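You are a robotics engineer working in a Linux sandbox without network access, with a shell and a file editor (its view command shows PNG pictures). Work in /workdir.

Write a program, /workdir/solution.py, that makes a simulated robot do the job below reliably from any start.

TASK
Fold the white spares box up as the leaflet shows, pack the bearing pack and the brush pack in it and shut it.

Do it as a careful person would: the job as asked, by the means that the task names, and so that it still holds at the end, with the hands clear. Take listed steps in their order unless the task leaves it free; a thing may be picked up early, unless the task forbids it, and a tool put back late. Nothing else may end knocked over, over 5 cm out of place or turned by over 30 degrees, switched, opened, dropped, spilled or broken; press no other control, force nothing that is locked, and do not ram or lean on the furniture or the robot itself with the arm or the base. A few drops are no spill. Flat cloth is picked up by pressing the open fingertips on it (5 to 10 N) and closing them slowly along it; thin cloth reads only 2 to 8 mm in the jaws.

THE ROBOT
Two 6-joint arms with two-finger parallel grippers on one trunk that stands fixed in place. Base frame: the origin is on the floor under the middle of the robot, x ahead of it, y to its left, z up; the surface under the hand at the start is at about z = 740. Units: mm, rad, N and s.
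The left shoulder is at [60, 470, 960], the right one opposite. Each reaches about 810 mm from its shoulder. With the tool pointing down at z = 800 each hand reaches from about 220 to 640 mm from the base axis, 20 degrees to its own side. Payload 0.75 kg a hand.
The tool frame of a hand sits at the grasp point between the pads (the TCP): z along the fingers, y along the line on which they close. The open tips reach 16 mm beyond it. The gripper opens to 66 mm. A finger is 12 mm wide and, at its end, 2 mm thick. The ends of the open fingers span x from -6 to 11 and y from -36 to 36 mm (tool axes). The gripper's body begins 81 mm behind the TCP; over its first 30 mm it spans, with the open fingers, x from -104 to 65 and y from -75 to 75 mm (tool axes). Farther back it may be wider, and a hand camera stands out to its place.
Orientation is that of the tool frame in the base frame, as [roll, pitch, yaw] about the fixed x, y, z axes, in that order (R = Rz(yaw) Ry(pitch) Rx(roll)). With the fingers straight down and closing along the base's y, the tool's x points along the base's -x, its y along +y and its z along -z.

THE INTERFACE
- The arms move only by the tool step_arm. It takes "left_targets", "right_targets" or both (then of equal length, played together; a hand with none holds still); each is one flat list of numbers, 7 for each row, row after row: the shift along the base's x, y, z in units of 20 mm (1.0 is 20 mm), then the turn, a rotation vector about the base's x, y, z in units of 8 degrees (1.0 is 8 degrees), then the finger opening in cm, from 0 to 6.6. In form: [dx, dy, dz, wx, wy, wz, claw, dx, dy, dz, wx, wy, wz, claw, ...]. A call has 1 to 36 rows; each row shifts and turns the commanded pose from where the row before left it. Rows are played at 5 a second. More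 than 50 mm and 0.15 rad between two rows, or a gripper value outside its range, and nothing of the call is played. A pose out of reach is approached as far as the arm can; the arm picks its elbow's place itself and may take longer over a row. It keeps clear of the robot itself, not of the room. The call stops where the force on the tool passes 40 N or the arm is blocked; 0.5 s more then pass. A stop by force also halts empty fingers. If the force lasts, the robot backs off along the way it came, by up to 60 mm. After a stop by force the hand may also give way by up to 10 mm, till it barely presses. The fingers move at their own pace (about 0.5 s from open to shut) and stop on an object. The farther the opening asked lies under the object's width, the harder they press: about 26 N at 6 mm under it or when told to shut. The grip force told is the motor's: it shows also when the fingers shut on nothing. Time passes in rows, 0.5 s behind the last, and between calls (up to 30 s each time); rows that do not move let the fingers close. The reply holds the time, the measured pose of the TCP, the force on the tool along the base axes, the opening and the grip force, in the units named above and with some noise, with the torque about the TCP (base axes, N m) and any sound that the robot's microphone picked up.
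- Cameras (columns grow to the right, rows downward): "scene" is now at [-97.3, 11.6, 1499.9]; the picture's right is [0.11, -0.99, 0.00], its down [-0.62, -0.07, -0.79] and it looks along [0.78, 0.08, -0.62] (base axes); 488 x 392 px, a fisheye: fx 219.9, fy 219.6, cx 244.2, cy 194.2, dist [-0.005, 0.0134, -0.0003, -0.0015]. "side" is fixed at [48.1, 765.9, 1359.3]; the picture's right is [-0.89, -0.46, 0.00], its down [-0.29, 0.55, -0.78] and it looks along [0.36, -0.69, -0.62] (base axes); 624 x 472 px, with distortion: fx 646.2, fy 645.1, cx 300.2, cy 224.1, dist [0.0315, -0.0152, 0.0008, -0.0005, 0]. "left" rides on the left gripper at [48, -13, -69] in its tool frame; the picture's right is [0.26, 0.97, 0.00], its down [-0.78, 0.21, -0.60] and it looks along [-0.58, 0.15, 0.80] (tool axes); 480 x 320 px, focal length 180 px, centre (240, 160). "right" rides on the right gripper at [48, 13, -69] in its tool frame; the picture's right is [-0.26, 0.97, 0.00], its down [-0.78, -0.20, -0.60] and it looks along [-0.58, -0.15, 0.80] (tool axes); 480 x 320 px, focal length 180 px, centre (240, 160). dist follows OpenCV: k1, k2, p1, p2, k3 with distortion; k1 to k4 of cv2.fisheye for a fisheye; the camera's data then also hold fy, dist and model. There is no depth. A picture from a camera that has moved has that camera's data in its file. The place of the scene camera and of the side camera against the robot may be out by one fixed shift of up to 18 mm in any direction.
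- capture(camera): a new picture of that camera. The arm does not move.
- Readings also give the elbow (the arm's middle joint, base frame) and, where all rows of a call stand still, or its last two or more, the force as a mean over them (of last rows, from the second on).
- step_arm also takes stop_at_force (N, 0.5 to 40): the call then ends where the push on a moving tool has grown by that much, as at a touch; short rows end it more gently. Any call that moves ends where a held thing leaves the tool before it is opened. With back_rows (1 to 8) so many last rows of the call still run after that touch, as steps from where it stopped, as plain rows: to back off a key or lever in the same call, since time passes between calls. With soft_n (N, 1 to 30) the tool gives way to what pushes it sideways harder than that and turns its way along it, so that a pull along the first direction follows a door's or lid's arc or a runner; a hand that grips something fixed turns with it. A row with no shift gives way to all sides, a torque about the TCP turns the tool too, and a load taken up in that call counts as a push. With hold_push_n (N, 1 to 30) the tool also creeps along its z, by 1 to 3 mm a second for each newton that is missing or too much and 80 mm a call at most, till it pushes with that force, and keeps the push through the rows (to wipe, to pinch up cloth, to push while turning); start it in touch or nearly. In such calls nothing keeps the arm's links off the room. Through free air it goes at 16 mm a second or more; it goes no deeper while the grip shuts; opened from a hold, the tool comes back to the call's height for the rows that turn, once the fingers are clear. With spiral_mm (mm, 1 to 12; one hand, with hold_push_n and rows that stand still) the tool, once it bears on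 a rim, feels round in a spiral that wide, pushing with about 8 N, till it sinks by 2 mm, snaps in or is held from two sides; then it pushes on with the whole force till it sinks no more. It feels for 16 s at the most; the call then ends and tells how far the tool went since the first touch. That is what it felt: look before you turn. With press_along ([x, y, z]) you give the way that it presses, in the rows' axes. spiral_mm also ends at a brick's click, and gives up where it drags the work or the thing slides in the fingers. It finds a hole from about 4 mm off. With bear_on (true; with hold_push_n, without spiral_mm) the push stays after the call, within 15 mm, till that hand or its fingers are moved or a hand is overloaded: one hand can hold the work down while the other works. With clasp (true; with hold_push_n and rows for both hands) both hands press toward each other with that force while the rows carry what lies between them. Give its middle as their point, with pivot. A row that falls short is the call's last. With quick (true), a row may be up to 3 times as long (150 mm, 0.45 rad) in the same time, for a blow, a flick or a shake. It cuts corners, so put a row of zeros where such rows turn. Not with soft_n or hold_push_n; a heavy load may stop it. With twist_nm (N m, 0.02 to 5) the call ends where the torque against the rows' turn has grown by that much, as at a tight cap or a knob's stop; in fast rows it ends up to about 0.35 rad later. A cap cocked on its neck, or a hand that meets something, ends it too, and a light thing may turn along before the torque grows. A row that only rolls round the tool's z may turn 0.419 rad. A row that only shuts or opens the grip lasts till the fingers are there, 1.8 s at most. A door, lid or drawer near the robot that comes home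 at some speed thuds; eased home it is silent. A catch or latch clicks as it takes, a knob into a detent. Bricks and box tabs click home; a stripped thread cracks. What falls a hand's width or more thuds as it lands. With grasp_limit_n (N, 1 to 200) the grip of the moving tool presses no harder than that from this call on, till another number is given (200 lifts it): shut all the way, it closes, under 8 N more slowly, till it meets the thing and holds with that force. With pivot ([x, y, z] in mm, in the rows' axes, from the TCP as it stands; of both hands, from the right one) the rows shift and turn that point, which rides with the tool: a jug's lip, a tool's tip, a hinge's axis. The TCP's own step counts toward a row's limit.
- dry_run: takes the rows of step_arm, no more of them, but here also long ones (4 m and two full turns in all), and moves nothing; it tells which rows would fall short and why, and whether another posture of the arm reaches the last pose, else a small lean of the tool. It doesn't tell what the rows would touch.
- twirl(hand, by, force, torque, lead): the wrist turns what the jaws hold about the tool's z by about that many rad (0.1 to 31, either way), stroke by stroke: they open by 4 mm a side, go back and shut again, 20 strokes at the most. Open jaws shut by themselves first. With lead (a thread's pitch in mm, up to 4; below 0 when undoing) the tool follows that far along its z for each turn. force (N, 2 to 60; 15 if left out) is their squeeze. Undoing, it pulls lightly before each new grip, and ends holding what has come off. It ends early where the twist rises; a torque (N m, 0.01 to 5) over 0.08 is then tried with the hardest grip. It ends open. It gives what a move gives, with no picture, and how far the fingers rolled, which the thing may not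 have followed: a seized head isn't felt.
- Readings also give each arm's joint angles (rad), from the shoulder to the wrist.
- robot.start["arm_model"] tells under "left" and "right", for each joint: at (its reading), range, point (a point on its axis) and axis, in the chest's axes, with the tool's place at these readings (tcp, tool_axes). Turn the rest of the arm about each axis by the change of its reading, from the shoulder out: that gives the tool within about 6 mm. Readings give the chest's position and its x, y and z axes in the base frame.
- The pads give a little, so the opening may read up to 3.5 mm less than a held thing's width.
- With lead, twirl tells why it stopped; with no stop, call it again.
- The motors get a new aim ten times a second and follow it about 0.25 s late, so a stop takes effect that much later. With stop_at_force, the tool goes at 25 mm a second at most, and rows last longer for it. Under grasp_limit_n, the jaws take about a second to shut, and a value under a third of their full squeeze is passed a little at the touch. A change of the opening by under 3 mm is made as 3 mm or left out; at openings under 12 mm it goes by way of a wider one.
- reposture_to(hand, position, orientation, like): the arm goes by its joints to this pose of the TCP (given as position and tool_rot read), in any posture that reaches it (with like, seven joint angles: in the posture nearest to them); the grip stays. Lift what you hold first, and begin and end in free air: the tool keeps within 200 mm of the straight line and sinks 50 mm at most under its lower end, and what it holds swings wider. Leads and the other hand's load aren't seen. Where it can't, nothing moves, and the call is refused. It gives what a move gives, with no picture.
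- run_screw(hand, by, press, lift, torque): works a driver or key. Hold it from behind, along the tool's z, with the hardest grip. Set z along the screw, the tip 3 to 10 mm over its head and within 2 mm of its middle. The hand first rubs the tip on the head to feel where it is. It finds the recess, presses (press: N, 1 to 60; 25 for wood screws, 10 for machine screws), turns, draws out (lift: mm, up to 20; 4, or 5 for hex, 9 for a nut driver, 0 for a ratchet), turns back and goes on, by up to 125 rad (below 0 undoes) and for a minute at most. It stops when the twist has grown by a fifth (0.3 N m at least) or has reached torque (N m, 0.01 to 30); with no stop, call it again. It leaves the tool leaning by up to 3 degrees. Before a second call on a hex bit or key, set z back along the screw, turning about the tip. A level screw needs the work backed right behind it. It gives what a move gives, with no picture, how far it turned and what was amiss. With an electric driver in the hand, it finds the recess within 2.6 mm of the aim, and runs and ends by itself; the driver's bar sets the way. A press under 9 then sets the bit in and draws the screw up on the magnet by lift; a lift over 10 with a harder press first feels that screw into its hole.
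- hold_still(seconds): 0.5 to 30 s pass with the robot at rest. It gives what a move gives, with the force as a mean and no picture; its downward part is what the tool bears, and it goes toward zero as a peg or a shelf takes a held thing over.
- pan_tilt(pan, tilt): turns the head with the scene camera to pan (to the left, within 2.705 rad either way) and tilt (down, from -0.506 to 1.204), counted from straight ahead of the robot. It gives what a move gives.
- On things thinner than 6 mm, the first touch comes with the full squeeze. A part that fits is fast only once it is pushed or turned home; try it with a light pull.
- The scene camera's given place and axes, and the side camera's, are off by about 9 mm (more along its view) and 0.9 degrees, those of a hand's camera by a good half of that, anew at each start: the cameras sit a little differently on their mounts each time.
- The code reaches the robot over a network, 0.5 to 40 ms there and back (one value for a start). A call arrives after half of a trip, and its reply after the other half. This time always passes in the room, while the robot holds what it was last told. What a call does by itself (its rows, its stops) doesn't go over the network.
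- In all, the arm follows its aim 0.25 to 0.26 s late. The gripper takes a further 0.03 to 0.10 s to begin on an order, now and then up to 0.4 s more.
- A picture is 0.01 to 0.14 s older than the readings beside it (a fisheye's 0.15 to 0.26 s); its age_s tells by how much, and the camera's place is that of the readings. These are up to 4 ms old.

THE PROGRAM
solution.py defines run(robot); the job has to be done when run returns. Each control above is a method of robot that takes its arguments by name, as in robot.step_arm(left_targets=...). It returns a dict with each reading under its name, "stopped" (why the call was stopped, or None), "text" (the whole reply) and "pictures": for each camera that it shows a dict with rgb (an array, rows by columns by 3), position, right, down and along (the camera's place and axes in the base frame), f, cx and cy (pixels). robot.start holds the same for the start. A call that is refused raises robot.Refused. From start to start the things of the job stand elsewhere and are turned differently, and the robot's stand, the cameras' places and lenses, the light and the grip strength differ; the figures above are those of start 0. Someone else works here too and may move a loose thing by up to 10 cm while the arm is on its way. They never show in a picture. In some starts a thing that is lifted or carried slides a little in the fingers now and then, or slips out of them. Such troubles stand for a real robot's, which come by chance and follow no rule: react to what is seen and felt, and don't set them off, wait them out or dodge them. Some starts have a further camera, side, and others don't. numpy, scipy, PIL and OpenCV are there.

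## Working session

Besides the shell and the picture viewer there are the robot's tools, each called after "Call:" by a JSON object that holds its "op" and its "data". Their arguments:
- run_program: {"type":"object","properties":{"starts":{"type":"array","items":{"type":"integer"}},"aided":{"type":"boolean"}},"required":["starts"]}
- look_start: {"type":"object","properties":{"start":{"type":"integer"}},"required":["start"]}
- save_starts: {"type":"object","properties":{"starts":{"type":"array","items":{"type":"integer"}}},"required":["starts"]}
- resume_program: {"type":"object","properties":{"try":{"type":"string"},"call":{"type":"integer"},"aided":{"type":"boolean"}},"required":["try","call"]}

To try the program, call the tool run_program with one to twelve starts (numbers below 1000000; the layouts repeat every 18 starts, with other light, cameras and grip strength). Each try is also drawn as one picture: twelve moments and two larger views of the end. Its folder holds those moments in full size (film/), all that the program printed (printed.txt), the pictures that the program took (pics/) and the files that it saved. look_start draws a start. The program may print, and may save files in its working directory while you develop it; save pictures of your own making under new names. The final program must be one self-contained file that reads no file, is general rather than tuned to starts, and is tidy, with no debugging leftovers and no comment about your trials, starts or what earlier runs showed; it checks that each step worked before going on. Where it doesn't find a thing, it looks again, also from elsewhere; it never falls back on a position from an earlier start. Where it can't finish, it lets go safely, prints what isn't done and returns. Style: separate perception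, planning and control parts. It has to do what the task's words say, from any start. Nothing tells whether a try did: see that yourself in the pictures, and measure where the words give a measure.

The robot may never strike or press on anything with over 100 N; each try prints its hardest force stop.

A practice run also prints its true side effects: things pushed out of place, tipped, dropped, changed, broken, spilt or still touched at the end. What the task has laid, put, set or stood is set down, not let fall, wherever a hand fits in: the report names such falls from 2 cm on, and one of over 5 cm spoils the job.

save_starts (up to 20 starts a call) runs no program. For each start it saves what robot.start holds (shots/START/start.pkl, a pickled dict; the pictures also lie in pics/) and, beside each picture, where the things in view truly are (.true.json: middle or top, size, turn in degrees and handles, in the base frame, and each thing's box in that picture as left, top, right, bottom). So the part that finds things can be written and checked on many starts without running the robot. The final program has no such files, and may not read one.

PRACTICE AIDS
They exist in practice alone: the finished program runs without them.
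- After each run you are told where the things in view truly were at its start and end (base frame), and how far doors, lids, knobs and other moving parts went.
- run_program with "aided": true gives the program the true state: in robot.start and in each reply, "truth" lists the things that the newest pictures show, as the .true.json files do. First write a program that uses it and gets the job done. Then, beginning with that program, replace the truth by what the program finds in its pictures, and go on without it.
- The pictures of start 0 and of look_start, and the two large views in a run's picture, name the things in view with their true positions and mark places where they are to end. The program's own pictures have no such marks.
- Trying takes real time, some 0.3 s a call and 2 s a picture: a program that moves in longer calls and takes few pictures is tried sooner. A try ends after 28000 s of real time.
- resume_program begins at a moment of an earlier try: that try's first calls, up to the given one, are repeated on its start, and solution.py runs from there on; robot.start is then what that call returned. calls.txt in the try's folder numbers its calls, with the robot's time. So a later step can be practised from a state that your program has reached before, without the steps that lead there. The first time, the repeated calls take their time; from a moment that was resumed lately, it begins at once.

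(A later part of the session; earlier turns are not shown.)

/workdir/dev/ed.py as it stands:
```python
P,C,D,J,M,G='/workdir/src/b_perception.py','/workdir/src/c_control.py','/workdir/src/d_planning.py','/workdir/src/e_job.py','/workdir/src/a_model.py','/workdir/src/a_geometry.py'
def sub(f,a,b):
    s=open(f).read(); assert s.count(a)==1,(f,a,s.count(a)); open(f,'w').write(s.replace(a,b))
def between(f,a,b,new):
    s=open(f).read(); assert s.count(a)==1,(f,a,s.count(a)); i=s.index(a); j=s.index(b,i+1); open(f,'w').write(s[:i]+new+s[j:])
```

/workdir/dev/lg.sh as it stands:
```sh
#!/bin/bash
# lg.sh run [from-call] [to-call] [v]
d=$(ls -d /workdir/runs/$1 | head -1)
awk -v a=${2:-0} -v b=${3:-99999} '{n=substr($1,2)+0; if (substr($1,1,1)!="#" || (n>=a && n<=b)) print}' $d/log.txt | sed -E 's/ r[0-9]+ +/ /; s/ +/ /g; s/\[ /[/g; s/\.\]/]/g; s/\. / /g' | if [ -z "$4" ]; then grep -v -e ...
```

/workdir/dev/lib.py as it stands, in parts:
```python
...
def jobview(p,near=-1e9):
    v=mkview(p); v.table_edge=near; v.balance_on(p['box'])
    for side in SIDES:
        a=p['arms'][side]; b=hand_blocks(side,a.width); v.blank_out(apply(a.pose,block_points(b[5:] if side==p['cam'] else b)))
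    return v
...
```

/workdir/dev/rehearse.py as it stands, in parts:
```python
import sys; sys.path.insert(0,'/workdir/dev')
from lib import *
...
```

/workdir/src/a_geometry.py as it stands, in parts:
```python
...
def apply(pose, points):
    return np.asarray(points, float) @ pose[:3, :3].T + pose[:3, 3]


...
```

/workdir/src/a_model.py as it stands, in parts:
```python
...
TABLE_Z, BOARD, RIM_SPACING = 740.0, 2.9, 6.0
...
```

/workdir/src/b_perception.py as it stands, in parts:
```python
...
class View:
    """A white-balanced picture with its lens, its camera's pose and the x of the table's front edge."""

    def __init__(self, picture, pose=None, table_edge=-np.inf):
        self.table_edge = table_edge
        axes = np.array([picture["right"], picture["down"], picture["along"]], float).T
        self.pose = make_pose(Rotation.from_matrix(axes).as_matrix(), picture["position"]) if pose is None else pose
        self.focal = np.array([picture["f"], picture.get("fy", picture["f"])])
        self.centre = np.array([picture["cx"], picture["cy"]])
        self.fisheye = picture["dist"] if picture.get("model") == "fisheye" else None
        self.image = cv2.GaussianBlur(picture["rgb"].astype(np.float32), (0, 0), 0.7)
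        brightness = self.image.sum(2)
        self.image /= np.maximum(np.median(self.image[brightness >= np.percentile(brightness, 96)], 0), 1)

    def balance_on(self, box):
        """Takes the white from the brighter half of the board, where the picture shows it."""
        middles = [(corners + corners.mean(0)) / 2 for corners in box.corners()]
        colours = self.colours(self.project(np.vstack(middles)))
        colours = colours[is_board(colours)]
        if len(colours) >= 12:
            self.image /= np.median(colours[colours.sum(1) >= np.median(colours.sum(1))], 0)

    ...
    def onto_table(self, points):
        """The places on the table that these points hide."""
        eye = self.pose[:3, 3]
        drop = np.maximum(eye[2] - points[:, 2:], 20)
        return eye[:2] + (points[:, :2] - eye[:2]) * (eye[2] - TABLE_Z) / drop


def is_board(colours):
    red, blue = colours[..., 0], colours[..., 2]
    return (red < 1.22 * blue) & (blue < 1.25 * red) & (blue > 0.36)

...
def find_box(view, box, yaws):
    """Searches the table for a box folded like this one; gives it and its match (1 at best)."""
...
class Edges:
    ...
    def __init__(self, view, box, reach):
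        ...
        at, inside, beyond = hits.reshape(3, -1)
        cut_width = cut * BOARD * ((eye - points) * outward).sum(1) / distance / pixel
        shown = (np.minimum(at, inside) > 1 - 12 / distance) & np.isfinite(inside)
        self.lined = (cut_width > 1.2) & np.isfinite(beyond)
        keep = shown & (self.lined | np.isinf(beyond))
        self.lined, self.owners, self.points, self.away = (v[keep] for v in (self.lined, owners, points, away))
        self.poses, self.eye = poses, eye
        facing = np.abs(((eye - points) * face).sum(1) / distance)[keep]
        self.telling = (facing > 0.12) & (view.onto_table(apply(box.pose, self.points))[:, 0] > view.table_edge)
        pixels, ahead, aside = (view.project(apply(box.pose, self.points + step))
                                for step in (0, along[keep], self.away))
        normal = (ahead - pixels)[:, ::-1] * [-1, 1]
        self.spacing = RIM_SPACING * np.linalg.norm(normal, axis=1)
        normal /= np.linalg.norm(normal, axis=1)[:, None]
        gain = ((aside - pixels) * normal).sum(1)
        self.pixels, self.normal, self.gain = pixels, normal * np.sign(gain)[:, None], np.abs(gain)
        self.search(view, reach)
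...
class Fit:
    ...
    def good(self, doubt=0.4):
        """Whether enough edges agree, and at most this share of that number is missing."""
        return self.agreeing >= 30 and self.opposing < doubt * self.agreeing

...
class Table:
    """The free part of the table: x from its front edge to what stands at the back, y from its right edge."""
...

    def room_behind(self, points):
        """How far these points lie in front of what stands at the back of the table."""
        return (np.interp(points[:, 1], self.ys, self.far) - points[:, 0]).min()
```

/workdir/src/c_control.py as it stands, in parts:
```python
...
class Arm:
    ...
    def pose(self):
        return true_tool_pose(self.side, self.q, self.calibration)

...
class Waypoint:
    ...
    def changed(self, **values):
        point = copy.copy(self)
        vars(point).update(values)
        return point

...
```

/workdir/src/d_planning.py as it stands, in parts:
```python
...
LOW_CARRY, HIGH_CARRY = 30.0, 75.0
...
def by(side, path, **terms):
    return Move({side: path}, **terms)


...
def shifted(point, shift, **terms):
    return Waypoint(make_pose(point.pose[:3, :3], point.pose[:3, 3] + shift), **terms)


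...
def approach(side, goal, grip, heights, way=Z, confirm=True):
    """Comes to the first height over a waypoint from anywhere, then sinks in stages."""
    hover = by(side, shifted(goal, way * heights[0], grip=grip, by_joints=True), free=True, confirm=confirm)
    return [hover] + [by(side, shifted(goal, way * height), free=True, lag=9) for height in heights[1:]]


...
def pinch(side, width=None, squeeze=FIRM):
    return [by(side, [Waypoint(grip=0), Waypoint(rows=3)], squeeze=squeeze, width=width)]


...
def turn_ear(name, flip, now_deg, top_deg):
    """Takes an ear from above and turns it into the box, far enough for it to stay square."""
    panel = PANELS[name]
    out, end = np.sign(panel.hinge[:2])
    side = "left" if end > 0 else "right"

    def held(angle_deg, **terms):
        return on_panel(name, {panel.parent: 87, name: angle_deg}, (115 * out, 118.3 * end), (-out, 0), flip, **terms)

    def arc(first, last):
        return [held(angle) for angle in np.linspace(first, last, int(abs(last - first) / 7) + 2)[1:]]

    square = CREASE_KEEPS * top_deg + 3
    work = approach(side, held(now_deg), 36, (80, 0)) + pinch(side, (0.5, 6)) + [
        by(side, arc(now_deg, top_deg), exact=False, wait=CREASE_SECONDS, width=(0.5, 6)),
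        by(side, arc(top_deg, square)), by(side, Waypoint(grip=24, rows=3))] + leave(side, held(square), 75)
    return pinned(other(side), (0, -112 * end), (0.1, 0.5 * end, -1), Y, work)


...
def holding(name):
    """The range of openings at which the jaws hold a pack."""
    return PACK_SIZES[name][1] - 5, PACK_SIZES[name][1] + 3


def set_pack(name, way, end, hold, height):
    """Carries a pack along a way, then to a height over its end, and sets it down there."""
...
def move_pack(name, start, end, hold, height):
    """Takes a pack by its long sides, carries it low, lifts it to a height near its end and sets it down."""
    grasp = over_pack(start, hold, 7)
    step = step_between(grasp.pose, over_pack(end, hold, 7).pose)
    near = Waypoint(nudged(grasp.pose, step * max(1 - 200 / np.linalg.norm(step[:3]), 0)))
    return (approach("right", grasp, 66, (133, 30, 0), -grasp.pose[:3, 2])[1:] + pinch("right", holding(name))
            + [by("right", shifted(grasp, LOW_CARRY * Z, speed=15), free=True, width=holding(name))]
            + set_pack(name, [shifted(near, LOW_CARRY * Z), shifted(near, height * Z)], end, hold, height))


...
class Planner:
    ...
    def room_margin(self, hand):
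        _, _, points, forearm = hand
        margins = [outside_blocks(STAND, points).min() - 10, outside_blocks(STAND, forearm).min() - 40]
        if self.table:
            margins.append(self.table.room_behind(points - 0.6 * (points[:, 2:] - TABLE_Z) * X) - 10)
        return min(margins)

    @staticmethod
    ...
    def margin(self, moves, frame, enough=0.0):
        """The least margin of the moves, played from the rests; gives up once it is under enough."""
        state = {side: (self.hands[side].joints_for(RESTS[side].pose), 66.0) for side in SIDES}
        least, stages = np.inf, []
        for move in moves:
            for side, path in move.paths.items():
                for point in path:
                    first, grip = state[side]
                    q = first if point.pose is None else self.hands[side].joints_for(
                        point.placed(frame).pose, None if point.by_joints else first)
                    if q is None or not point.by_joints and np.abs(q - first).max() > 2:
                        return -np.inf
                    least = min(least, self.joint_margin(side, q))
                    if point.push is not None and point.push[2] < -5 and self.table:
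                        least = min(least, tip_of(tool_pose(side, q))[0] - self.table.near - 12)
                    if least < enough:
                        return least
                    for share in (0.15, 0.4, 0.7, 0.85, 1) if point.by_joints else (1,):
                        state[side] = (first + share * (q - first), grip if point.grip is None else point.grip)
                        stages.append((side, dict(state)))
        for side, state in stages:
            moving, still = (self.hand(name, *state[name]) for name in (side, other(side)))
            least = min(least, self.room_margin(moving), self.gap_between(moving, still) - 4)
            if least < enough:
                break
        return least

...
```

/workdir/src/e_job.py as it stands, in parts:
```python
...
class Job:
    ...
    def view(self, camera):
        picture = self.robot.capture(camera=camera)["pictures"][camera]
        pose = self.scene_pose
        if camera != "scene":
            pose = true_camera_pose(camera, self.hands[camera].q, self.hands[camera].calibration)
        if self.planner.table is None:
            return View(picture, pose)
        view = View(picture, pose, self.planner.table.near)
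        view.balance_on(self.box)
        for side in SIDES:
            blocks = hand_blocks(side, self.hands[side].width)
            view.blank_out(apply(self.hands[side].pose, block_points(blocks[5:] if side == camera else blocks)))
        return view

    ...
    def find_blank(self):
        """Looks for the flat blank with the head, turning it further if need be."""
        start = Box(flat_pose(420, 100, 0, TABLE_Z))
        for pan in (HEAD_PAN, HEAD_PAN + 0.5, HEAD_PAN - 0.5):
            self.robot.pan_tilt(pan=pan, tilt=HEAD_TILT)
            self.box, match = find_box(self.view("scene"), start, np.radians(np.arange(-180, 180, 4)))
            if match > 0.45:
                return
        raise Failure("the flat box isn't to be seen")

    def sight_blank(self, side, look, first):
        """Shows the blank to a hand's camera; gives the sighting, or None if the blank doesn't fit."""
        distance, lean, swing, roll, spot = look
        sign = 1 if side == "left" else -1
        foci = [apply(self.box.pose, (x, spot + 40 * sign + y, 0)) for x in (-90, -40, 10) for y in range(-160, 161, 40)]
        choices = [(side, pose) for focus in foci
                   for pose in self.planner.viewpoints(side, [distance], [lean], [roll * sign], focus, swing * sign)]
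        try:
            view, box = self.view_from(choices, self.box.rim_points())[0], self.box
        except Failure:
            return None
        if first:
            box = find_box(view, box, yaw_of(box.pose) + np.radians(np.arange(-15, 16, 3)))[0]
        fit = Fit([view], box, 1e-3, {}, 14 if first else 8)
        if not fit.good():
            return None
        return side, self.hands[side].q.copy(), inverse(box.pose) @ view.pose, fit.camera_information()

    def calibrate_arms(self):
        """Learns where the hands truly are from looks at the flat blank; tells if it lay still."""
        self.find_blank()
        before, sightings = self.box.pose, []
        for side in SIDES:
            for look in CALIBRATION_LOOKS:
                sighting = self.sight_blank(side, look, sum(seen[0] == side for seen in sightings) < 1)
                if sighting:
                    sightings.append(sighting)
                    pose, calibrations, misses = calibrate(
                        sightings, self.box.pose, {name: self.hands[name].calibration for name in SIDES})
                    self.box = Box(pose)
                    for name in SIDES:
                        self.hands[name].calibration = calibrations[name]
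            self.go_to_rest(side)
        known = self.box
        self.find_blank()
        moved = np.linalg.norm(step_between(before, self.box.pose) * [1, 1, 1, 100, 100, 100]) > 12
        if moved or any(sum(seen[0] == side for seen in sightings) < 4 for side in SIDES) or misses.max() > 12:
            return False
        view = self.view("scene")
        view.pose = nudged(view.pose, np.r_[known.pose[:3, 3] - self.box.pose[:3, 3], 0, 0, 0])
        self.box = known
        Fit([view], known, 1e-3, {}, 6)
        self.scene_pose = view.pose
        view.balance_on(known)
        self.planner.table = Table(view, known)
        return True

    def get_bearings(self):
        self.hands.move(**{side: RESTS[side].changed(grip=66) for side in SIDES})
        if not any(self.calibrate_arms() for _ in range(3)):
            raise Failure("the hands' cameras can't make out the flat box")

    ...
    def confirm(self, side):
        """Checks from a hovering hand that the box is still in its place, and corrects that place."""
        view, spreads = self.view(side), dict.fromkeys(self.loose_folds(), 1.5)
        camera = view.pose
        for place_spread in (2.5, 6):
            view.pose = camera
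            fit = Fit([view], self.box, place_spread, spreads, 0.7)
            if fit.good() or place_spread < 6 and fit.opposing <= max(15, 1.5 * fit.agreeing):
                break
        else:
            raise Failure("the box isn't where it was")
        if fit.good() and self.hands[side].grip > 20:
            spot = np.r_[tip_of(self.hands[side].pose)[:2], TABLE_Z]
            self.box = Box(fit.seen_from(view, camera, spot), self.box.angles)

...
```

```bash
cd /workdir && bash dev/lg.sh 051_start53 655 740 v | grep -v " fit " | cut -c1-250; cat src/c_control.py
```

```text
#655 t1281 free l tip[-1.7 341.1 138.4] lag[-1.7 -0.2 0.8] F[5 -1 -1] w0.0 | 
#656 t1283 free l tip[1.4 325.2 38.1] lag[1.4 -1.1 0.4] F[-2 0 3] w0.0 | 
#657 t1284 free l tip[1.9 271.9 36.9] lag[1.9 0.7 -0.7] F[-3 0 3] w0.0 | 
#658 t1289 TOUCH l tip[-1.4 53.5 189 ] lag[-1.4 1 -2.3] F[-5 5 0] w0.0 | L=90 LB=90 LF=90 B=90 F=90 I=90 T=89 R=89 LW=96 RB=91 D=15 RF=90 K=62 RW=98 
#660 t1300 TOUCH l tip[-1.2 244.3 103.1] lag[-1.2 -1.3 -0.2] F[2 0 1] w0.0 | L=90 LB=90 LF=90 B=41 F=90 I=90 T=89 R=89 LW=96 RB=91 D=3 RF=90 K=62 RW=98 
#661 t1301 free l tip[0.4 312.8 214.1] lag[0.4 -2.8 0.9] F[-1 -0 -3] w0.0 | 
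#662 t1306 free l tip[-89.2 432.2 243.5] lag[-1.4 1.3 0.4] F[1 1 -2] w0.0 | 
#663 t1308 free r tip[4.3 16.7 99.7] lag[4.3 1.7 4.7] F[1 0 -3] w0.0 | 
#664 t1312 free r tip[-94.4 -369.4 242.3] lag[-1.7 -0.4 -0.8] F[4 1 1] w0.0 | 
#665 t1316 free l tip[-83.3 199 225 ] lag[0.3 0.3 -7.4] F[-0 -0 3] w65.9 | 
#667 t1323 free l tip[-84.6 429.2 250.1] lag[0.5 0.8 7 ] F[0 -1 -4] w65.9 | 
#668 t1326 free r tip[-83.1 -30.7 234.9] lag[1.8 0.1 -1.2] F[-3 -4 0] w65.7 | 
#669 t1326 >> look cpu6.6 (388.8,-27.8,740.9,0.7) err [1.2 -3.8 0.9 -0.2] F=90/90 T=87/89 I=92/90 B=41/41 D=3/3 K=61/62 L=90/90 LW=95/96 LF=90/90 LB=87/90 R=89/89 RW=98/98 RF=90/90 RB=87/91
#670 t1331 CHECKPOINT pack bearing pack call 670
#671 t1334 free r tip[-93.4 -369.5 244.8] lag[-0.1 1.7 1.7] F[4 2 0] w65.7 | 
#672 t1334 >> locate_pack bearing pack cpu0.0 -> (369.4,-377.4,740.0,0.9) (388.8,-27.8,740.9,0.7) err [1.2 -3.9 0.9 -0.3] F=90/90 T=87/89 I=92/90 B=41/41 D=3/3 K=61/62 L=90/90 LW=95/96 LF=90/90 LB=87/90 R=89/89 RW=98/98 RF=90/90 R
#672 t1334 >> is_packed bearing pack cpu0.0 (388.8,-27.8,740.9,0.7) err [1.2 -3.9 0.9 -0.3] F=90/90 T=87/89 I=92/90 B=41/41 D=3/3 K=61/62 L=90/90 LW=95/96 LF=90/90 LB=87/90 R=89/89 RW=98/98 RF=90/90 RB=87/91
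#673 t1334 >> locate_pack bearing pack cpu0.0 -> (369.2,-376.3,740.0,0.5) (388.8,-27.8,740.9,0.7) err [1.2 -3.9 0.9 -0.3] F=90/90 T=87/89 I=92/90 B=41/41 D=3/3 K=61/62 L=90/90 LW=95/96 LF=90/90 LB=87/90 R=89/89 RW=98/98 RF=90/90 R
#673 t1334 -- carry_pack bearing pack 75.0
#674 t1336 free r tip[-23.1 -345.8 138.1] lag[0.7 2.5 -1 ] F[-4 -1 1] w65.7 | 
#676 t1337 free r tip[-25.3 -343.1 38.9] lag[0.2 -0.4 2.8] F[2 -1 2] w65.7 | 
#677 t1338 !! stopped in row 2 (right hand): the force on the tool passed its limit at 48 N (the readings are from after the stop); the commanded pose is now the measured one
#677 t1338 free r tip[-24.4 -342.4 18.4] lag[0 0 0] F[1 -1 5] w65.7 | STOPPED
#677 t1338 FAIL in carry_pack bearing pack 75.0 : a move was stopped
#677 t1338 -- let_go 
#678 t1340 TOUCH l tip[-83.5 430 247 ] lag[0.2 1.2 3.9] F[1 -0 1] w65.9 r tip[-24.6 -342.4 18.4] lag[-0.2 -0 0.1] F[-0 -1 1] w65.7 | L=90 LB=90 LF=90 B=41 F=90 I=90 T=89 R=89 LW=96 RB=91 D=3 RF=90 K=62 RW=98 
#679 t1341 TOUCH r tip[-24.6 -342.4 18.5] lag[-0.2 -0 0.2] F[1 -1 0] w65.7 | L=90 LB=90 LF=90 B=41 F=90 I=90 T=89 R=89 LW=96 RB=91 D=3 RF=90 K=62 RW=98 
#680 t1342 free r tip[-25.7 -342 120.2] lag[-0.6 0.6 1.6] F[0 1 -2] w65.7 | 
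#681 t1344 free r tip[-91.5 -374 243.9] lag[1.7 -2.9 0.8] F[-0 1 -2] w65.7 | 
#683 t1354 free r tip[-16.9 3 277.1] lag[-3.4 -0 1.2] F[-4 -6 -4] w65.7 | 
#684 t1354 >> look cpu0.2 (392.5,-29.1,740.9,1.1) err [4.8 -5 0.9 0.3] F=90/90 T=87/89 I=92/90 B=40/41 D=2/3 K=59/62 L=90/90 LW=95/96 LF=90/90 LB=86/90 R=89/89 RW=97/98 RF=90/90 RB=87/91
#686 t1365 free r tip[-99.7 -369.8 243.3] lag[-0.1 -0.8 0.2] F[4 1 1] w65.7 | 
#687 t1365 >> locate_pack bearing pack cpu0.1 -> (403.7,-321.1,740.0,0.1) (392.5,-29.1,740.9,1.1) err [4.9 -5.2 0.9 0.1] F=90/90 T=87/89 I=92/90 B=40/41 D=2/3 K=59/62 L=90/90 LW=95/96 LF=90/90 LB=86/90 R=89/89 RW=97/98 RF=90/90 RB
#687 t1365 >> is_packed bearing pack cpu0.1 (392.5,-29.1,740.9,1.1) err [4.9 -5.2 0.9 0.1] F=90/90 T=87/89 I=92/90 B=40/41 D=2/3 K=59/62 L=90/90 LW=95/96 LF=90/90 LB=86/90 R=89/89 RW=97/98 RF=90/90 RB=87/91
#688 t1365 >> locate_pack bearing pack cpu0.0 -> (403.7,-321.1,740.0,0.1) (392.5,-29.1,740.9,1.1) err [4.9 -5.2 0.9 0.1] F=90/90 T=87/89 I=92/90 B=40/41 D=2/3 K=59/62 L=90/90 LW=95/96 LF=90/90 LB=86/90 R=89/89 RW=97/98 RF=90/90 RB
#688 t1365 -- carry_pack bearing pack 75.0
#689 t1367 free r tip[3.8 -292.2 135.6] lag[-1.9 -0.1 -3.5] F[-5 -1 0] w65.7 | 
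#691 t1368 free r tip[2.5 -285.4 35.1] lag[-0.8 0.1 -1 ] F[1 0 2] w65.7 | 
#692 t1369 free r tip[3 -285.4 7 ] lag[-0.2 0.1 0.9] F[2 1 1] w65.7 | 
#693 t1370 TOUCH r tip[3.2 -285 6 ] lag[-0.1 0.5 -0.1] F[1 1 13] w47.3 | L=90 LB=90 LF=90 B=41 F=90 I=90 T=89 R=89 LW=96 RB=91 D=3 RF=90 K=62 RW=98 
#694 t1371 free r tip[4 -284.2 37.7] lag[0.7 1.3 1.6] F[-0 -0 -5] w47.3 | 
#695 t1374 free r tip[1.6 -17 86.5] lag[1.6 -1 2.1] F[-5 -6 -2] w47.3 | 
#696 t1375 free r tip[-0.2 -15.2 29 ] lag[-0.2 0.8 -0.4] F[2 0 -0] w47.3 | 
#697 t1377 TOUCH r tip[-1.2 -16.9 8.4] lag[-1.2 -0.9 -1 ] F[0 -1 4] w47.3 | L=90 LB=90 LF=90 B=41 F=90 I=90 T=89 R=89 LW=96 RB=91 D=3 RF=90 K=62 RW=98 
#698 t1378 TOUCH r tip[-1.2 -16.8 8.5] lag[-1.2 -0.8 -0.9] F[-3 -3 -0] w55.3 | L=90 LB=90 LF=90 B=41 F=90 I=90 T=89 R=89 LW=96 RB=91 D=3 RF=90 K=62 RW=98 
#699 t1380 free r tip[-1.4 -14.5 116.7] lag[-1.4 1.5 -2.7] F[-0 0 -2] w55.3 | 
#700 t1386 free r tip[-12.1 4.1 277.2] lag[1.9 0.1 1.8] F[-0 0 -3] w64.3 | 
#701 t1386 >> look cpu0.2 (392.7,-29.5,740.9,1.2) err [5 -5.4 0.9 0.4] F=90/90 T=87/89 I=92/90 B=40/41 D=2/3 K=58/62 L=90/90 LW=95/96 LF=90/90 LB=86/90 R=89/89 RW=97/98 RF=90/90 RB=86/91
#703 t1397 free r tip[-101.5 -369.1 243.2] lag[-1.4 -0.5 0.1] F[3 2 1] w64.3 | 
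#704 t1397 >> locate_pack bearing pack cpu0.1 -> (397.1,-48.5,740.0,1.5) (392.7,-29.5,740.9,1.2) err [5.1 -5.6 0.9 0.2] F=90/90 T=87/89 I=92/90 B=40/41 D=2/3 K=58/62 L=90/90 LW=95/96 LF=90/90 LB=86/90 R=89/89 RW=97/98 RF=90/90 RB=
#706 t1407 free r tip[-15.4 -11.4 256.9] lag[-0.4 0.9 -0.2] F[-5 -5 -2] w64.3 | 
#707 t1407 >> is_packed bearing pack cpu0.1 (392.7,-29.5,740.9,1.2) err [5 -5.4 0.9 0.4] F=90/90 T=87/89 I=92/90 B=40/41 D=2/3 K=58/62 L=90/90 LW=95/96 LF=90/90 LB=86/90 R=89/89 RW=97/98 RF=90/90 RB=86/91
#708 t1408 CHECKPOINT pack brush pack call 708
#710 t1419 free r tip[-97.7 -368 243.4] lag[2.4 0.6 0.3] F[5 1 0] w64.3 | 
#711 t1419 >> locate_pack brush pack cpu0.1 -> (503.5,-378.4,740.0,-3.1) (392.7,-29.5,740.9,1.2) err [5.1 -5.6 0.9 0.2] F=90/90 T=87/89 I=92/90 B=40/41 D=2/3 K=58/62 L=90/90 LW=95/96 LF=90/90 LB=86/90 R=89/89 RW=97/98 RF=90/90 RB=
#711 t1419 >> is_packed brush pack cpu0.1 (392.7,-29.5,740.9,1.2) err [5.1 -5.6 0.9 0.2] F=90/90 T=87/89 I=92/90 B=40/41 D=2/3 K=58/62 L=90/90 LW=95/96 LF=90/90 LB=86/90 R=89/89 RW=97/98 RF=90/90 RB=86/91
#712 t1419 >> locate_pack brush pack cpu0.0 -> (503.9,-379.1,740.0,0.5) (392.7,-29.5,740.9,1.2) err [5.1 -5.6 0.9 0.2] F=90/90 T=87/89 I=92/90 B=40/41 D=2/3 K=58/62 L=90/90 LW=95/96 LF=90/90 LB=86/90 R=89/89 RW=97/98 RF=90/90 RB=8
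#712 t1419 -- carry_pack brush pack 75.0
#713 t1421 free r tip[86.1 -355.3 135.4] lag[0.4 -3.7 -2.4] F[-4 0 -0] w64.3 | 
#715 t1422 free r tip[98.5 -341.7 36.7] lag[0.3 2.1 0.9] F[-4 -2 2] w64.3 | 
#716 t1423 free r tip[103.1 -343.4 8.7] lag[0.7 0.5 2.6] F[-5 -2 2] w64.3 | 
#717 t1425 TOUCH r tip[105 -343.4 8.4] lag[2.5 0.6 2.3] F[-2 0 5] w40.9 | L=90 LB=90 LF=90 B=41 F=90 I=90 T=89 R=89 LW=96 RB=91 D=3 RF=90 K=62 RW=98 
#718 t1426 free r tip[103.5 -344 37.7] lag[1.1 -0.1 1.6] F[0 0 -3] w42.1 | 
#719 t1427 !! stopped in row 1 (right hand): the held thing left the tool; the commanded pose is now the measured one
#719 t1427 free r tip[102.7 -337.6 39.9] lag[0 0 0] F[1 -0 0] w0.0 | STOPPED
#719 t1427 FAIL in carry_pack brush pack 75.0 : a move was stopped
#719 t1427 -- let_go 
#720 t1428 TOUCH l tip[-84.6 431.5 243.5] lag[-0.5 0.2 0.4] F[-1 1 -1] w65.9 r tip[102.6 -337.7 39.8] lag[-0.1 -0.1 -0.1] F[2 0 0] w0.0 | L=90 LB=90 LF=90 B=41 F=90 I=90 T=89 R=89 LW=96 RB=91 D=3 RF=90 K=62 RW=98 
#721 t1429 TOUCH r tip[102.4 -337.7 39.7] lag[-0.3 -0.1 -0.2] F[2 1 0] w0.0 | L=90 LB=90 LF=90 B=41 F=90 I=90 T=89 R=89 LW=96 RB=91 D=3 RF=90 K=62 RW=98 
#722 t1430 free r tip[94.2 -337.9 137.3] lag[-1.1 -0.1 -2.2] F[-0 0 -4] w0.0 | 
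#723 t1432 free r tip[-99.9 -370.4 241.4] lag[0.2 -1.8 -1.7] F[5 1 1] w0.0 | 
#725 t1443 free r tip[-15.6 3.9 274.5] lag[-1.6 -0.2 -0.9] F[-4 -6 -2] w65.9 | 
#726 t1443 >> look cpu0.2 (392.3,-29.3,740.9,1.3) err [4.6 -5.2 0.9 0.5] F=90/90 T=87/89 I=92/90 B=40/41 D=2/3 K=58/62 L=90/90 LW=95/96 LF=90/90 LB=85/90 R=89/89 RW=97/98 RF=90/90 RB=86/91
#728 t1454 free r tip[-100.5 -369.8 242.9] lag[-0.1 -1.2 -0.2] F[4 2 1] w65.9 | 
#729 t1454 >> locate_pack brush pack cpu0.1 -> (502.9,-374.3,740.0,-0.7) (392.3,-29.3,740.9,1.3) err [4.7 -5.4 0.9 0.3] F=90/90 T=87/89 I=92/90 B=40/41 D=2/3 K=58/62 L=90/90 LW=95/96 LF=90/90 LB=85/90 R=89/89 RW=97/98 RF=90/90 RB=
#729 t1454 >> is_packed brush pack cpu0.1 (392.3,-29.3,740.9,1.3) err [4.7 -5.4 0.9 0.3] F=90/90 T=87/89 I=92/90 B=40/41 D=2/3 K=58/62 L=90/90 LW=95/96 LF=90/90 LB=85/90 R=89/89 RW=97/98 RF=90/90 RB=86/91
#730 t1454 >> locate_pack brush pack cpu0.0 -> (502.8,-374.3,740.0,-1.5) (392.3,-29.3,740.9,1.3) err [4.7 -5.4 0.9 0.3] F=90/90 T=87/89 I=92/90 B=40/41 D=2/3 K=58/62 L=90/90 LW=95/96 LF=90/90 LB=85/90 R=89/89 RW=97/98 RF=90/90 RB=
#730 t1454 -- carry_pack brush pack 75.0
#731 t1456 free r tip[82.2 -344.2 138.9] lag[-2.3 2.2 1.1] F[-5 -1 1] w65.9 | 
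#733 t1457 free r tip[97 -340.2 35 ] lag[-0.1 -0.5 -0.8] F[-4 -1 2] w65.9 | 
#734 t1458 free r tip[102.9 -339.4 6.7] lag[1.7 0.3 0.6] F[-4 -0 2] w65.9 | 
#735 t1460 TOUCH r tip[105.8 -339 6.4] lag[4.5 0.8 0.3] F[-1 0 4] w40.9 | L=90 LB=90 LF=90 B=41 F=90 I=90 T=89 R=89 LW=96 RB=91 D=3 RF=90 K=62 RW=98 
#736 t1460 free r tip[103 -339.8 35.2] lag[1.7 -0.1 -0.9] F[1 -0 -4] w40.9 | 
#737 t1464 free r tip[-2 40.1 84.8] lag[-2 1.1 0.4] F[-4 -7 -1] w40.9 | 
#738 t1465 free r tip[-1.1 40.1 30 ] lag[-1.1 1.1 0.6] F[1 2 1] w40.9 | 
#739 t1466 TOUCH r tip[-0.8 37.7 7.4] lag[-0.8 -1.3 -2 ] F[-4 -5 3] w40.9 | L=90 LB=90 LF=90 B=41 F=90 I=90 T=89 R=89 LW=96 RB=91 D=3 RF=90 K=62 RW=98 
#740 t1468 TOUCH r tip[-1.7 37.7 7.8] lag[-1.7 -1.3 -1.6] F[-0 0 0] w48.9 | L=90 LB=86 LF=90 B=39 F=90 I=90 T=89 R=89 LW=96 RB=91 D=3 RF=90 K=62 RW=98 


# ------------------------------------------------------------------------------------------------
# Control: soft arms with joint friction, moved along paths of true tool poses
# ------------------------------------------------------------------------------------------------

FRICTION_BAND = np.array([2.5, 20.5, 9.0, 3.0, 5.0, 3.0]) / 1000      # how far a joint trails
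JOINT_STIFFNESS = np.array([165.0, 200.0, 350.0, 57.0, 130.0, 10.0]) * 1000     # N mm per rad
ELBOW_LOAD, WRIST_LOAD, HAND_MOMENT = 8.7, 6.4, 490.0      # weight that the motors don't make up for
FRICTION_PUSH = 6.0      # what the joints' friction adds to the reading of a push
MAX_ROWS, ROW_SHIFT, ROW_TURN = 36, 48.0, 0.145


class Arm:
    """One arm: its readings, its calibration and the pose that it is believed to be told."""

    def __init__(self, side, reply):
        self.side = side
        self.calibration = np.zeros(len(CALIBRATION_SPREAD))
        self.read(reply)
        self.grip = min(self.width, 66.0)
        self.restart()

    def read(self, reply):
        side = self.side
        rough = np.array(reply[side + "_joint angles"])[[0, 1, 3, 4, 5, 6]] * JOINT_SIGNS[side]
        rotation = Rotation.from_euler("xyz", reply[side + "_tool_rot"]).as_matrix()
        fine = joint_angles(side, make_pose(rotation, reply[side + "_position"]), rough)
        self.q = fine if fine is not None and np.abs(fine - rough).max() < 0.03 else rough
        self.width = reply[side + "_width"]
        self.force = np.array(reply[side + "_force"])

    @property
    def pose(self):
        return true_tool_pose(self.side, self.q, self.calibration)

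    @property
    def target(self):
        return true_tool_pose(self.side, self.goal, self.calibration)

    @property
    def lag(self):
        return np.linalg.norm(tip_of(self.pose) - tip_of(self.target))

    def joints_for(self, pose, like=None):
        """The readings at which the tool truly has this pose; None where there are none."""
        shifted = make_pose(pose[:3, :3], pose[:3, 3] - self.calibration[12:15])
        q = joint_angles(self.side, shifted, like)
        if q is None:
            return None
        q = q - self.calibration[:6]
        return q if (q > JOINT_LOW).all() and (q < JOINT_HIGH).all() else None

    def command_for(self, q, drive, push):
        """The pose to command so that the joints come to q and the fingertips push as asked."""
        pose, axes, points = arm_chain(self.side, q)
        torque = np.cross(axes, tip_of(pose) - points) @ push
        levers = ELBOW_LOAD * (points[2] - np.vstack([points[:2], [points[2]] * 4])) \
            + WRIST_LOAD * (points[3] - points) + HAND_MOMENT * pose[:3, 2]
        torque += np.cross(axes, levers) @ Z
        return tool_pose(self.side, q + FRICTION_BAND * drive + torque / JOINT_STIFFNESS)

    def drive_along(self, q, direction):
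        """Which way each joint has to overcome its friction to shift the tool along direction."""
        pose, axes, points = arm_chain(self.side, q)
        jacobian = np.vstack([np.cross(axes, pose[:3, 3] - points).T, axes.T])
        return np.clip(np.linalg.lstsq(jacobian, np.r_[5 * unit(direction), 0, 0, 0], rcond=1e-5)[0] / 0.002, -1, 1)

    def rows_to(self, q, grip, push, drive):
        """Advances the goal by one step and gives the row that commands it."""
        self.goal, self.grip, self.push, self.drive, self.slack = q, grip, push, drive, False
        aim = self.command_for(q, self.drive, push)
        step, self.aim = step_between(self.aim, aim), aim
        return np.r_[step[:3] / 20, step[3:] / np.radians(8), grip / 10]

    def settle_aim(self, share):
        """Corrects the believed command by what the readings show in free air."""
        seen = self.command_for(self.q, self.drive, self.push)
        self.aim = nudged(self.aim, share * step_between(self.aim, seen))

    def trim_push(self):
        """Corrects the believed command by how much harder the hand presses than it is meant to."""
        way = unit(self.push)
        felt = way * (-self.force @ way - FRICTION_PUSH)
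        self.aim = nudged(self.aim, step_between(*(self.command_for(self.goal, self.drive, push) for push in (self.push, felt))))

    def restart(self):
        """Takes up the readings as the goal, as after a call that was cut short."""
        self.goal, self.push = self.q.copy(), np.zeros(3)
        self.slacken()

    def slacken(self):
        """Notes that the robot has dropped the command; the next row takes the goal and the push up again."""
        self.drive, self.slack = np.zeros(6), True
        self.aim = self.command_for(self.q, self.drive, np.zeros(3))


class Waypoint:
    """A true tool pose, with the opening and the push to have there; None keeps what was.

    speed is in mm a row. drag is the way that a pressing hand is to overcome its joints' friction.
    """

    def __init__(self, pose=None, grip=None, push=None, speed=30.0, by_joints=False, rows=1, drag=None, fixed=False):
        self.pose, self.grip, self.push, self.drag, self.fixed = pose, grip, push, drag, fixed
        self.speed, self.by_joints, self.rows = speed, by_joints, rows

    def changed(self, **values):
        point = copy.copy(self)
        vars(point).update(values)
        return point

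    def placed(self, frame):
        """The waypoint in the base frame, if it was given in this frame."""
        if self.fixed:
            return self
        return self.changed(pose=None if self.pose is None else frame @ self.pose,
                            push=None if self.push is None else frame[:3, :3] @ self.push)


class Hands:
    """Plays waypoints on both arms."""

    def __init__(self, robot):
        self.robot = robot
        self.arms = {side: Arm(side, robot.start) for side in SIDES}
        self.clicked = self.lost_hold = False

    def __getitem__(self, side):
        return self.arms[side]

    def move(self, free=True, options=None, **paths):
        """Moves the named hands through their waypoints together; tells if all rows were played."""
        holding = {side: Waypoint(rows=2) for side, arm in self.arms.items() if arm.slack and arm.push.any()}
        steps = {side: self.steps(self.arms[side], path) for side, path in {**holding, **paths}.items()}
        count = max(len(track) for track in steps.values())
        rows = {side: [] for side in steps}
        for index in range(count):
            new = {side: self.arms[side].rows_to(*track[min(index, len(track) - 1)])
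                   for side, track in steps.items()}
            parts = max(int(max(np.linalg.norm(row[:3]) * 20 / ROW_SHIFT,
                                np.linalg.norm(row[3:6]) * np.radians(8) / ROW_TURN)) + 1
                        for row in new.values())
            for side, row in new.items():
                rows[side] += [np.r_[row[:6] / parts, row[6]]] * parts
        done = self.play(rows, options or {})
        for side in paths:
            if not done:
                self.arms[side].restart()
            elif free is True or (free and side in free):
                self.arms[side].settle_aim(0.6)
        return done

    def play(self, rows, options):
        for first in range(0, max(map(len, rows.values())), MAX_ROWS):
            reply = self.robot.step_arm(**options, **{
                side + "_targets": np.ravel(track[first:first + MAX_ROWS]).tolist()
                for side, track in rows.items()})
            self.take_in(reply)
            if reply["stopped"]:
                for arm in self.arms.values():
                    arm.slacken()
            if reply["stopped"] or "out of reach" in reply["text"]:
                return False
        return True

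    def wait(self, seconds):
        self.take_in(self.robot.hold_still(seconds=seconds))

    def take_in(self, reply):
        for arm in self.arms.values():
            arm.read(reply)
        self.clicked |= "click" in reply["text"]
        self.lost_hold = "left the tool" in reply["text"]

    @staticmethod
    def steps(arm, path):
        """One (joints, opening, push) for each row along the waypoints."""
        q, grip, push, drive = arm.goal, arm.grip, arm.push, arm.drive
        steps = []
        for point in path if isinstance(path, list) else [path]:
            start = true_tool_pose(arm.side, q, arm.calibration)
            end = start if point.pose is None else point.pose
            step = step_between(start, end)
            first_grip, grip = grip, grip if point.grip is None else point.grip
            first_push, push = push, push if point.push is None else np.asarray(point.push, float)
            first, last = q, arm.joints_for(end, None if point.by_joints else q)
            if last is None:
                raise Failure(f"the {arm.side} hand can't reach {end[:3, 3].round()}")
            swing = np.abs(last - first).max() if point.by_joints else np.linalg.norm(step[3:])
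            count = int(np.ceil(max(point.rows, np.linalg.norm(step[:3]) / point.speed, swing / 0.12)))
            first_drive = drive
            for share in np.arange(1, count + 1) / count:
                before = q
                if point.by_joints:
                    q = first + share * (last - first)
                else:
                    q = arm.joints_for(nudged(start, share * step), q)
                if q is None:
                    raise Failure(f"the {arm.side} hand can't get to {end[:3, 3].round()}")
                if point.drag is None:
                    drive = np.clip(drive + (q - before) / 0.002, -1, 1)
                else:
                    drive = first_drive + share * (arm.drive_along(last, point.drag) - first_drive)
                steps.append((q, first_grip + share * (grip - first_grip), first_push + share * (push - first_push), drive))
        return steps

    def close_in(self, sides, tolerance=1.5, tries=3):
        """Repeats the last free goal until the readings agree with it."""
        for _ in range(tries):
            late = {}
            for side in sides:
                arm = self.arms[side]
                if arm.lag > tolerance:
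                    arm.drive = np.clip(arm.drive + (arm.goal - arm.q) / 0.002, -1, 1)
                    late[side] = Waypoint()
            if not late:
                return
            self.move(**late)
```

```bash
cd /workdir && cat dev/build.py && ls dev && python - <<'E'
import sys; sys.path.insert(0,'/workdir/dev')
from ed import *
sub(P,'''    """A white-balanced picture with its lens, its camera's pose and the x of the table's front edge."""

    def __init__(self, picture, pose=None, table_edge=-np.inf):
        self.table_edge = table_edge
''','''    """A white-balanced picture with its lens, its camera's pose and what is known of the table."""

    def __init__(self, picture, pose=None, table=None):
        self.table = table
''')
sub(P,'''        return eye[:2] + (points[:, :2] - eye[:2]) * (eye[2] - TABLE_Z) / drop
''','''        return eye[:2] + (points[:, :2] - eye[:2]) * (eye[2] - TABLE_Z) / drop

    def against_table(self, points):
        """Which of these points are seen against the free part of the table."""
        return self.table is None or self.table.is_free(self.onto_table(points))
''')
sub(P,'''(view.onto_table(apply(box.pose, self.points))[:, 0] > view.table_edge)''','''view.against_table(apply(box.pose, self.points))''')
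sub(P,'''    def room_behind(self, points):''','''    def is_free(self, places):
        return (places[:, 0] > self.near) & (places[:, 0] < np.interp(places[:, 1], self.ys, self.far) - 25)

    def room_behind(self, points):''')
sub(J,'''        if self.planner.table is None:
            return View(picture, pose)
        view = View(picture, pose, self.planner.table.near)
        view.balance_on(self.box)
''','''        view = View(picture, pose, self.planner.table)
        if self.scene_pose is None:
            return view
        view.balance_on(self.box)
''')
sub(J,'''            self.box, match = find_box(self.view("scene"), start, np.radians(np.arange(-180, 180, 4)))
            if match > 0.45:
                return
''','''            view = self.view("scene")
            self.box, match = find_box(view, start, np.radians(np.arange(-180, 180, 4)))
            if match > 0.45:
                self.planner.table = Table(view, self.box)
                return
''')
sub(J,'''    def sight_blank(self, side, look, first):''','''    def sight_blank(self, side, look, first, doubt):''')
sub(J,'''        if not fit.good():
            return None
        return side''','''        if not fit.good(doubt):
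            return None
        return side''')
sub(J,'''    def calibrate_arms(self):''','''    def calibrate_arms(self, doubt):''')
sub(J,'''sum(seen[0] == side for seen in sightings) < 1)''','''all(seen[0] != side for seen in sightings), doubt)''')
sub(J,'''any(self.calibrate_arms() for _ in range(3))''','''any(self.calibrate_arms(doubt) for doubt in (0.4, 0.55, 0.7))''')
sub(P,'''        view.pose = camera''','''        view.pose = camera''') if 0 else None
sub(D,'''    return (approach("right", grasp, 66, (133, 30, 0), -grasp.pose[:3, 2])[1:] + pinch("right", holding(name))
            + [by("right", shifted(grasp, LOW_CARRY * Z, speed=15), free=True, width=holding(name))]
            + set_pack(name, [shifted(near, LOW_CARRY * Z), shifted(near, height * Z)], end, hold, height))
''','''    return [by("right", shifted(grasp, -30 * grasp.pose[:3, 2]), free=True, lag=9),
            by("right", grasp.changed(speed=7), free=True, lag=9), *pinch("right", holding(name)),
            by("right", shifted(grasp, LOW_CARRY * Z, speed=15), free=True, width=holding(name)),
            *set_pack(name, [shifted(near, LOW_CARRY * Z), shifted(near, height * Z)], end, hold, height)]
''')
sub(D,'exact=False, ','')
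sub(D,'''        if self.table:
            margins.append(self.table.room_behind(points - 0.6 * (points[:, 2:] - TABLE_Z) * X) - 10)
        return min(margins)
''','''        return min(*margins, self.table.room_behind(points - 0.6 * (points[:, 2:] - TABLE_Z) * X) - 10)
''')
sub(D,'point.push[2] < -5 and self.table:','point.push[2] < -5:')
E
sed -i 's/v=mkview(p); v.table_edge=near; /v=mkview(p); v.table=None; /' dev/lib.py; cat dev/reh.sh; cat dev/rehearse.py 2>/dev/null | head -80
```

```text
#!/usr/bin/env python
# usage: build.py final | dev [stop=..] [resume=run:n] [skip=k] [exp=file]
import sys,glob
src=''.join(open(f).read() for f in sorted(glob.glob('/workdir/src/*.py')))
if sys.argv[1]=='dev':
    o=dict(a.split('=',1) for a in sys.argv[2:])
    res=None
    if 'resume' in o: res=[(x.split(':')[0],int(x.split(':')[1])) for x in o['resume'].split(',')]
    src+=f"\nSTOP={o.get('stop')!r}; RESUME={res!r}; SKIP={int(o.get('skip',0))}\n"+open('/workdir/dev/trace.py').read()+open('/workdir/dev/wrap.py').read()
    if 'exp' in o: src+=open(o['exp']).read()
open('/workdir/solution.py','w').write(src); compile(src,'s','exec')
__pycache__
build.py
camlib.py
clear.py
dry.py
ed.py
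explib.py
grip.py
harness.py
kin.py
lg.sh
lib.py
mont.py
plot.py
reh.sh
rehearse.py
t_track.py
trace.py
wrap.py
#!/bin/bash
cd /workdir; for i in "0 1 2" "3 4 5" "6 7 8" "9 10 11" "12 13 14" "15 16 17"; do OMP_NUM_THREADS=1 python dev/rehearse.py $i > "tmp/reh_${i%% *}.txt" 2>&1 & done; wait; for i in 0 3 6 9 12 15; do cat tmp/reh_$i.txt; done | grep -v '^ *$' | sed -E 's/,740.0//g; s/\.0//g' | cut -c1-330
import sys; sys.path.insert(0,'/workdir/dev')
from lib import *
import camlib
class FakeRobot:
    Refused=KeyError
    def __init__(s,start): s.start=start
    def __getattr__(s,n): raise RuntimeError('robot call '+n)
def surface(box):
    return box.rim_points()
class Dry(Job):
    verbose=False
    def __init__(s,i):
        st=camlib.load(i); super().__init__(FakeRobot(st)); th=camlib.truth(i)
        s.box=Box(camlib.boxT(th)); v=View(st['pictures']['scene']); b,_=find_box(v,s.box,[yaw_of(s.box.pose)])
        v.pose=nudged(v.pose,np.r_[s.box.pose[:3,3]-b.pose[:3,3],0,0,0]); Fit([v],s.box,1e-3,{},6); v.balance_on(s.box)
        s.planner.table=Table(v,s.box); s.packs={n:flat_pose(*th[n]['centre'][:2],np.radians(th[n]['yaw']),740) for n in PACK_SIZES}
        s.hands.move=s.move; s.hands.wait=s.wait; s.hands.close_in=lambda *a,**k:None; s.t=0; s.out=[]; s.tag=''; s.inbox=set(); s.warn={}
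        for h in SIDES:
            a=s.hands[h]; a.q=a.goal=a.joints_for(RESTS[h].pose); a.settle_aim=lambda x:None; a.trim_push=lambda:None
    def wait(s,t): s.t+=t
    def move(s,free=True,options=None,**paths):
        n=0
        for h,p in paths.items():
            a=s.hands[h]; steps=Hands.steps(a,p); n=max(n,len(steps)); p=p if isinstance(p,list) else [p]
            if p[0].by_joints:
                rim=surface(s.box); o=s.hands[other(h)]; oh=s.planner.hand(other(h),o.goal,o.grip)
                for q,g,_,_ in steps:
                    hd=s.planner.hand(h,q,g); c=outside_blocks(hd[1],apply(inverse(hd[0]),rim)).min(); z=hd[2][:,2].min()-740
                    for k,v,lim in (('box',c,12),('table',z,25),('room',s.planner.room_margin(hd),0),('hands',s.planner.gap_between(hd,oh),10)):
                        if v<lim: key=(s.tag,h[0],k); s.warn[key]=min(s.warn.get(key,99),round(v))
            a.goal,a.grip,a.push,a.drive=steps[-1]; a.q=a.goal; a.width=a.grip
        s.t+=0.2*n+0.55
        return True
    def perform(s,moves,frame=None):
        moves=[copy.copy(m) for m in moves]
        for m in moves: m.width=None
        super().perform(moves,frame)
    def view(s,c): s.t+=0.3; return None
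    def confirm(s,side): pass
    def look(s,unsure=None,thorough=False): s.close_view(list(unsure or {}))
    def locate_pack(s,n): s.go_to_rest(*SIDES); return s.packs[n]
    def carry_pack(s,name,pose,goal,height):
        t=s.tag; s.tag='carry'; s.cur=pose; super().carry_pack(name,pose,goal,height); s.packs[name]=s.planner.pack_hold(name,pose,goal,height)[1]; s.out.append(name[:2]+str(s.planner.pack_hold(name,pose,goal,height)[0])+pstr(s.packs[name])); s.tag=t
        if height>60: s.inbox.add(name)
    def is_packed(s,n): return n in s.inbox
    def shift_box(s,goal,*a):
        s.out.append(f'[{s.tag}>{goal[0,3]:.0f},{goal[1,3]:.0f},{np.degrees(yaw_of(goal)):.0f}]'); super().shift_box(goal,*a)
    def let_go(s): s.out.append('LETGO'); s.go_to_rest(*SIDES)
    def achieve(s,what,done,attempt,*a,**k):
        s.tag=next((SHORT[n] for n in sorted(SHORT,key=len,reverse=True) if n in what),what[4:12])+('^' if 'lift' in what else '')
        def att(c):
            try:
                attempt(c)
                if 'front wall' in what: s.locked=LOCKED_FOLDS; s.box=s.box.folded(LOCKED_FOLDS)
            except Failure as e: s.out.append(f'!{s.tag}:{e}'); raise
        super().achieve(what,done,att,*a,**k)
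G=Job.carry_pack.__globals__
if __name__=='__main__':
    for i in map(int,sys.argv[1:] or range(18)):
        d=Dry(i); G['find_pack']=lambda *a:d.cur; t=time.process_time(); T=d.planner.table
        print(i,pstr(d.box.pose),'near',T.near,'right',T.right,'far',T.far.min(),end=' ')
        d.do_all(1); print('sim %.0fs cpu %.0fs'%(d.t,time.process_time()-t),' '.join(d.out)); print('    ',' '.join(f'{a}/{h}/{k}={v}' for (a,h,k),v in d.warn.items()),flush=True)
```

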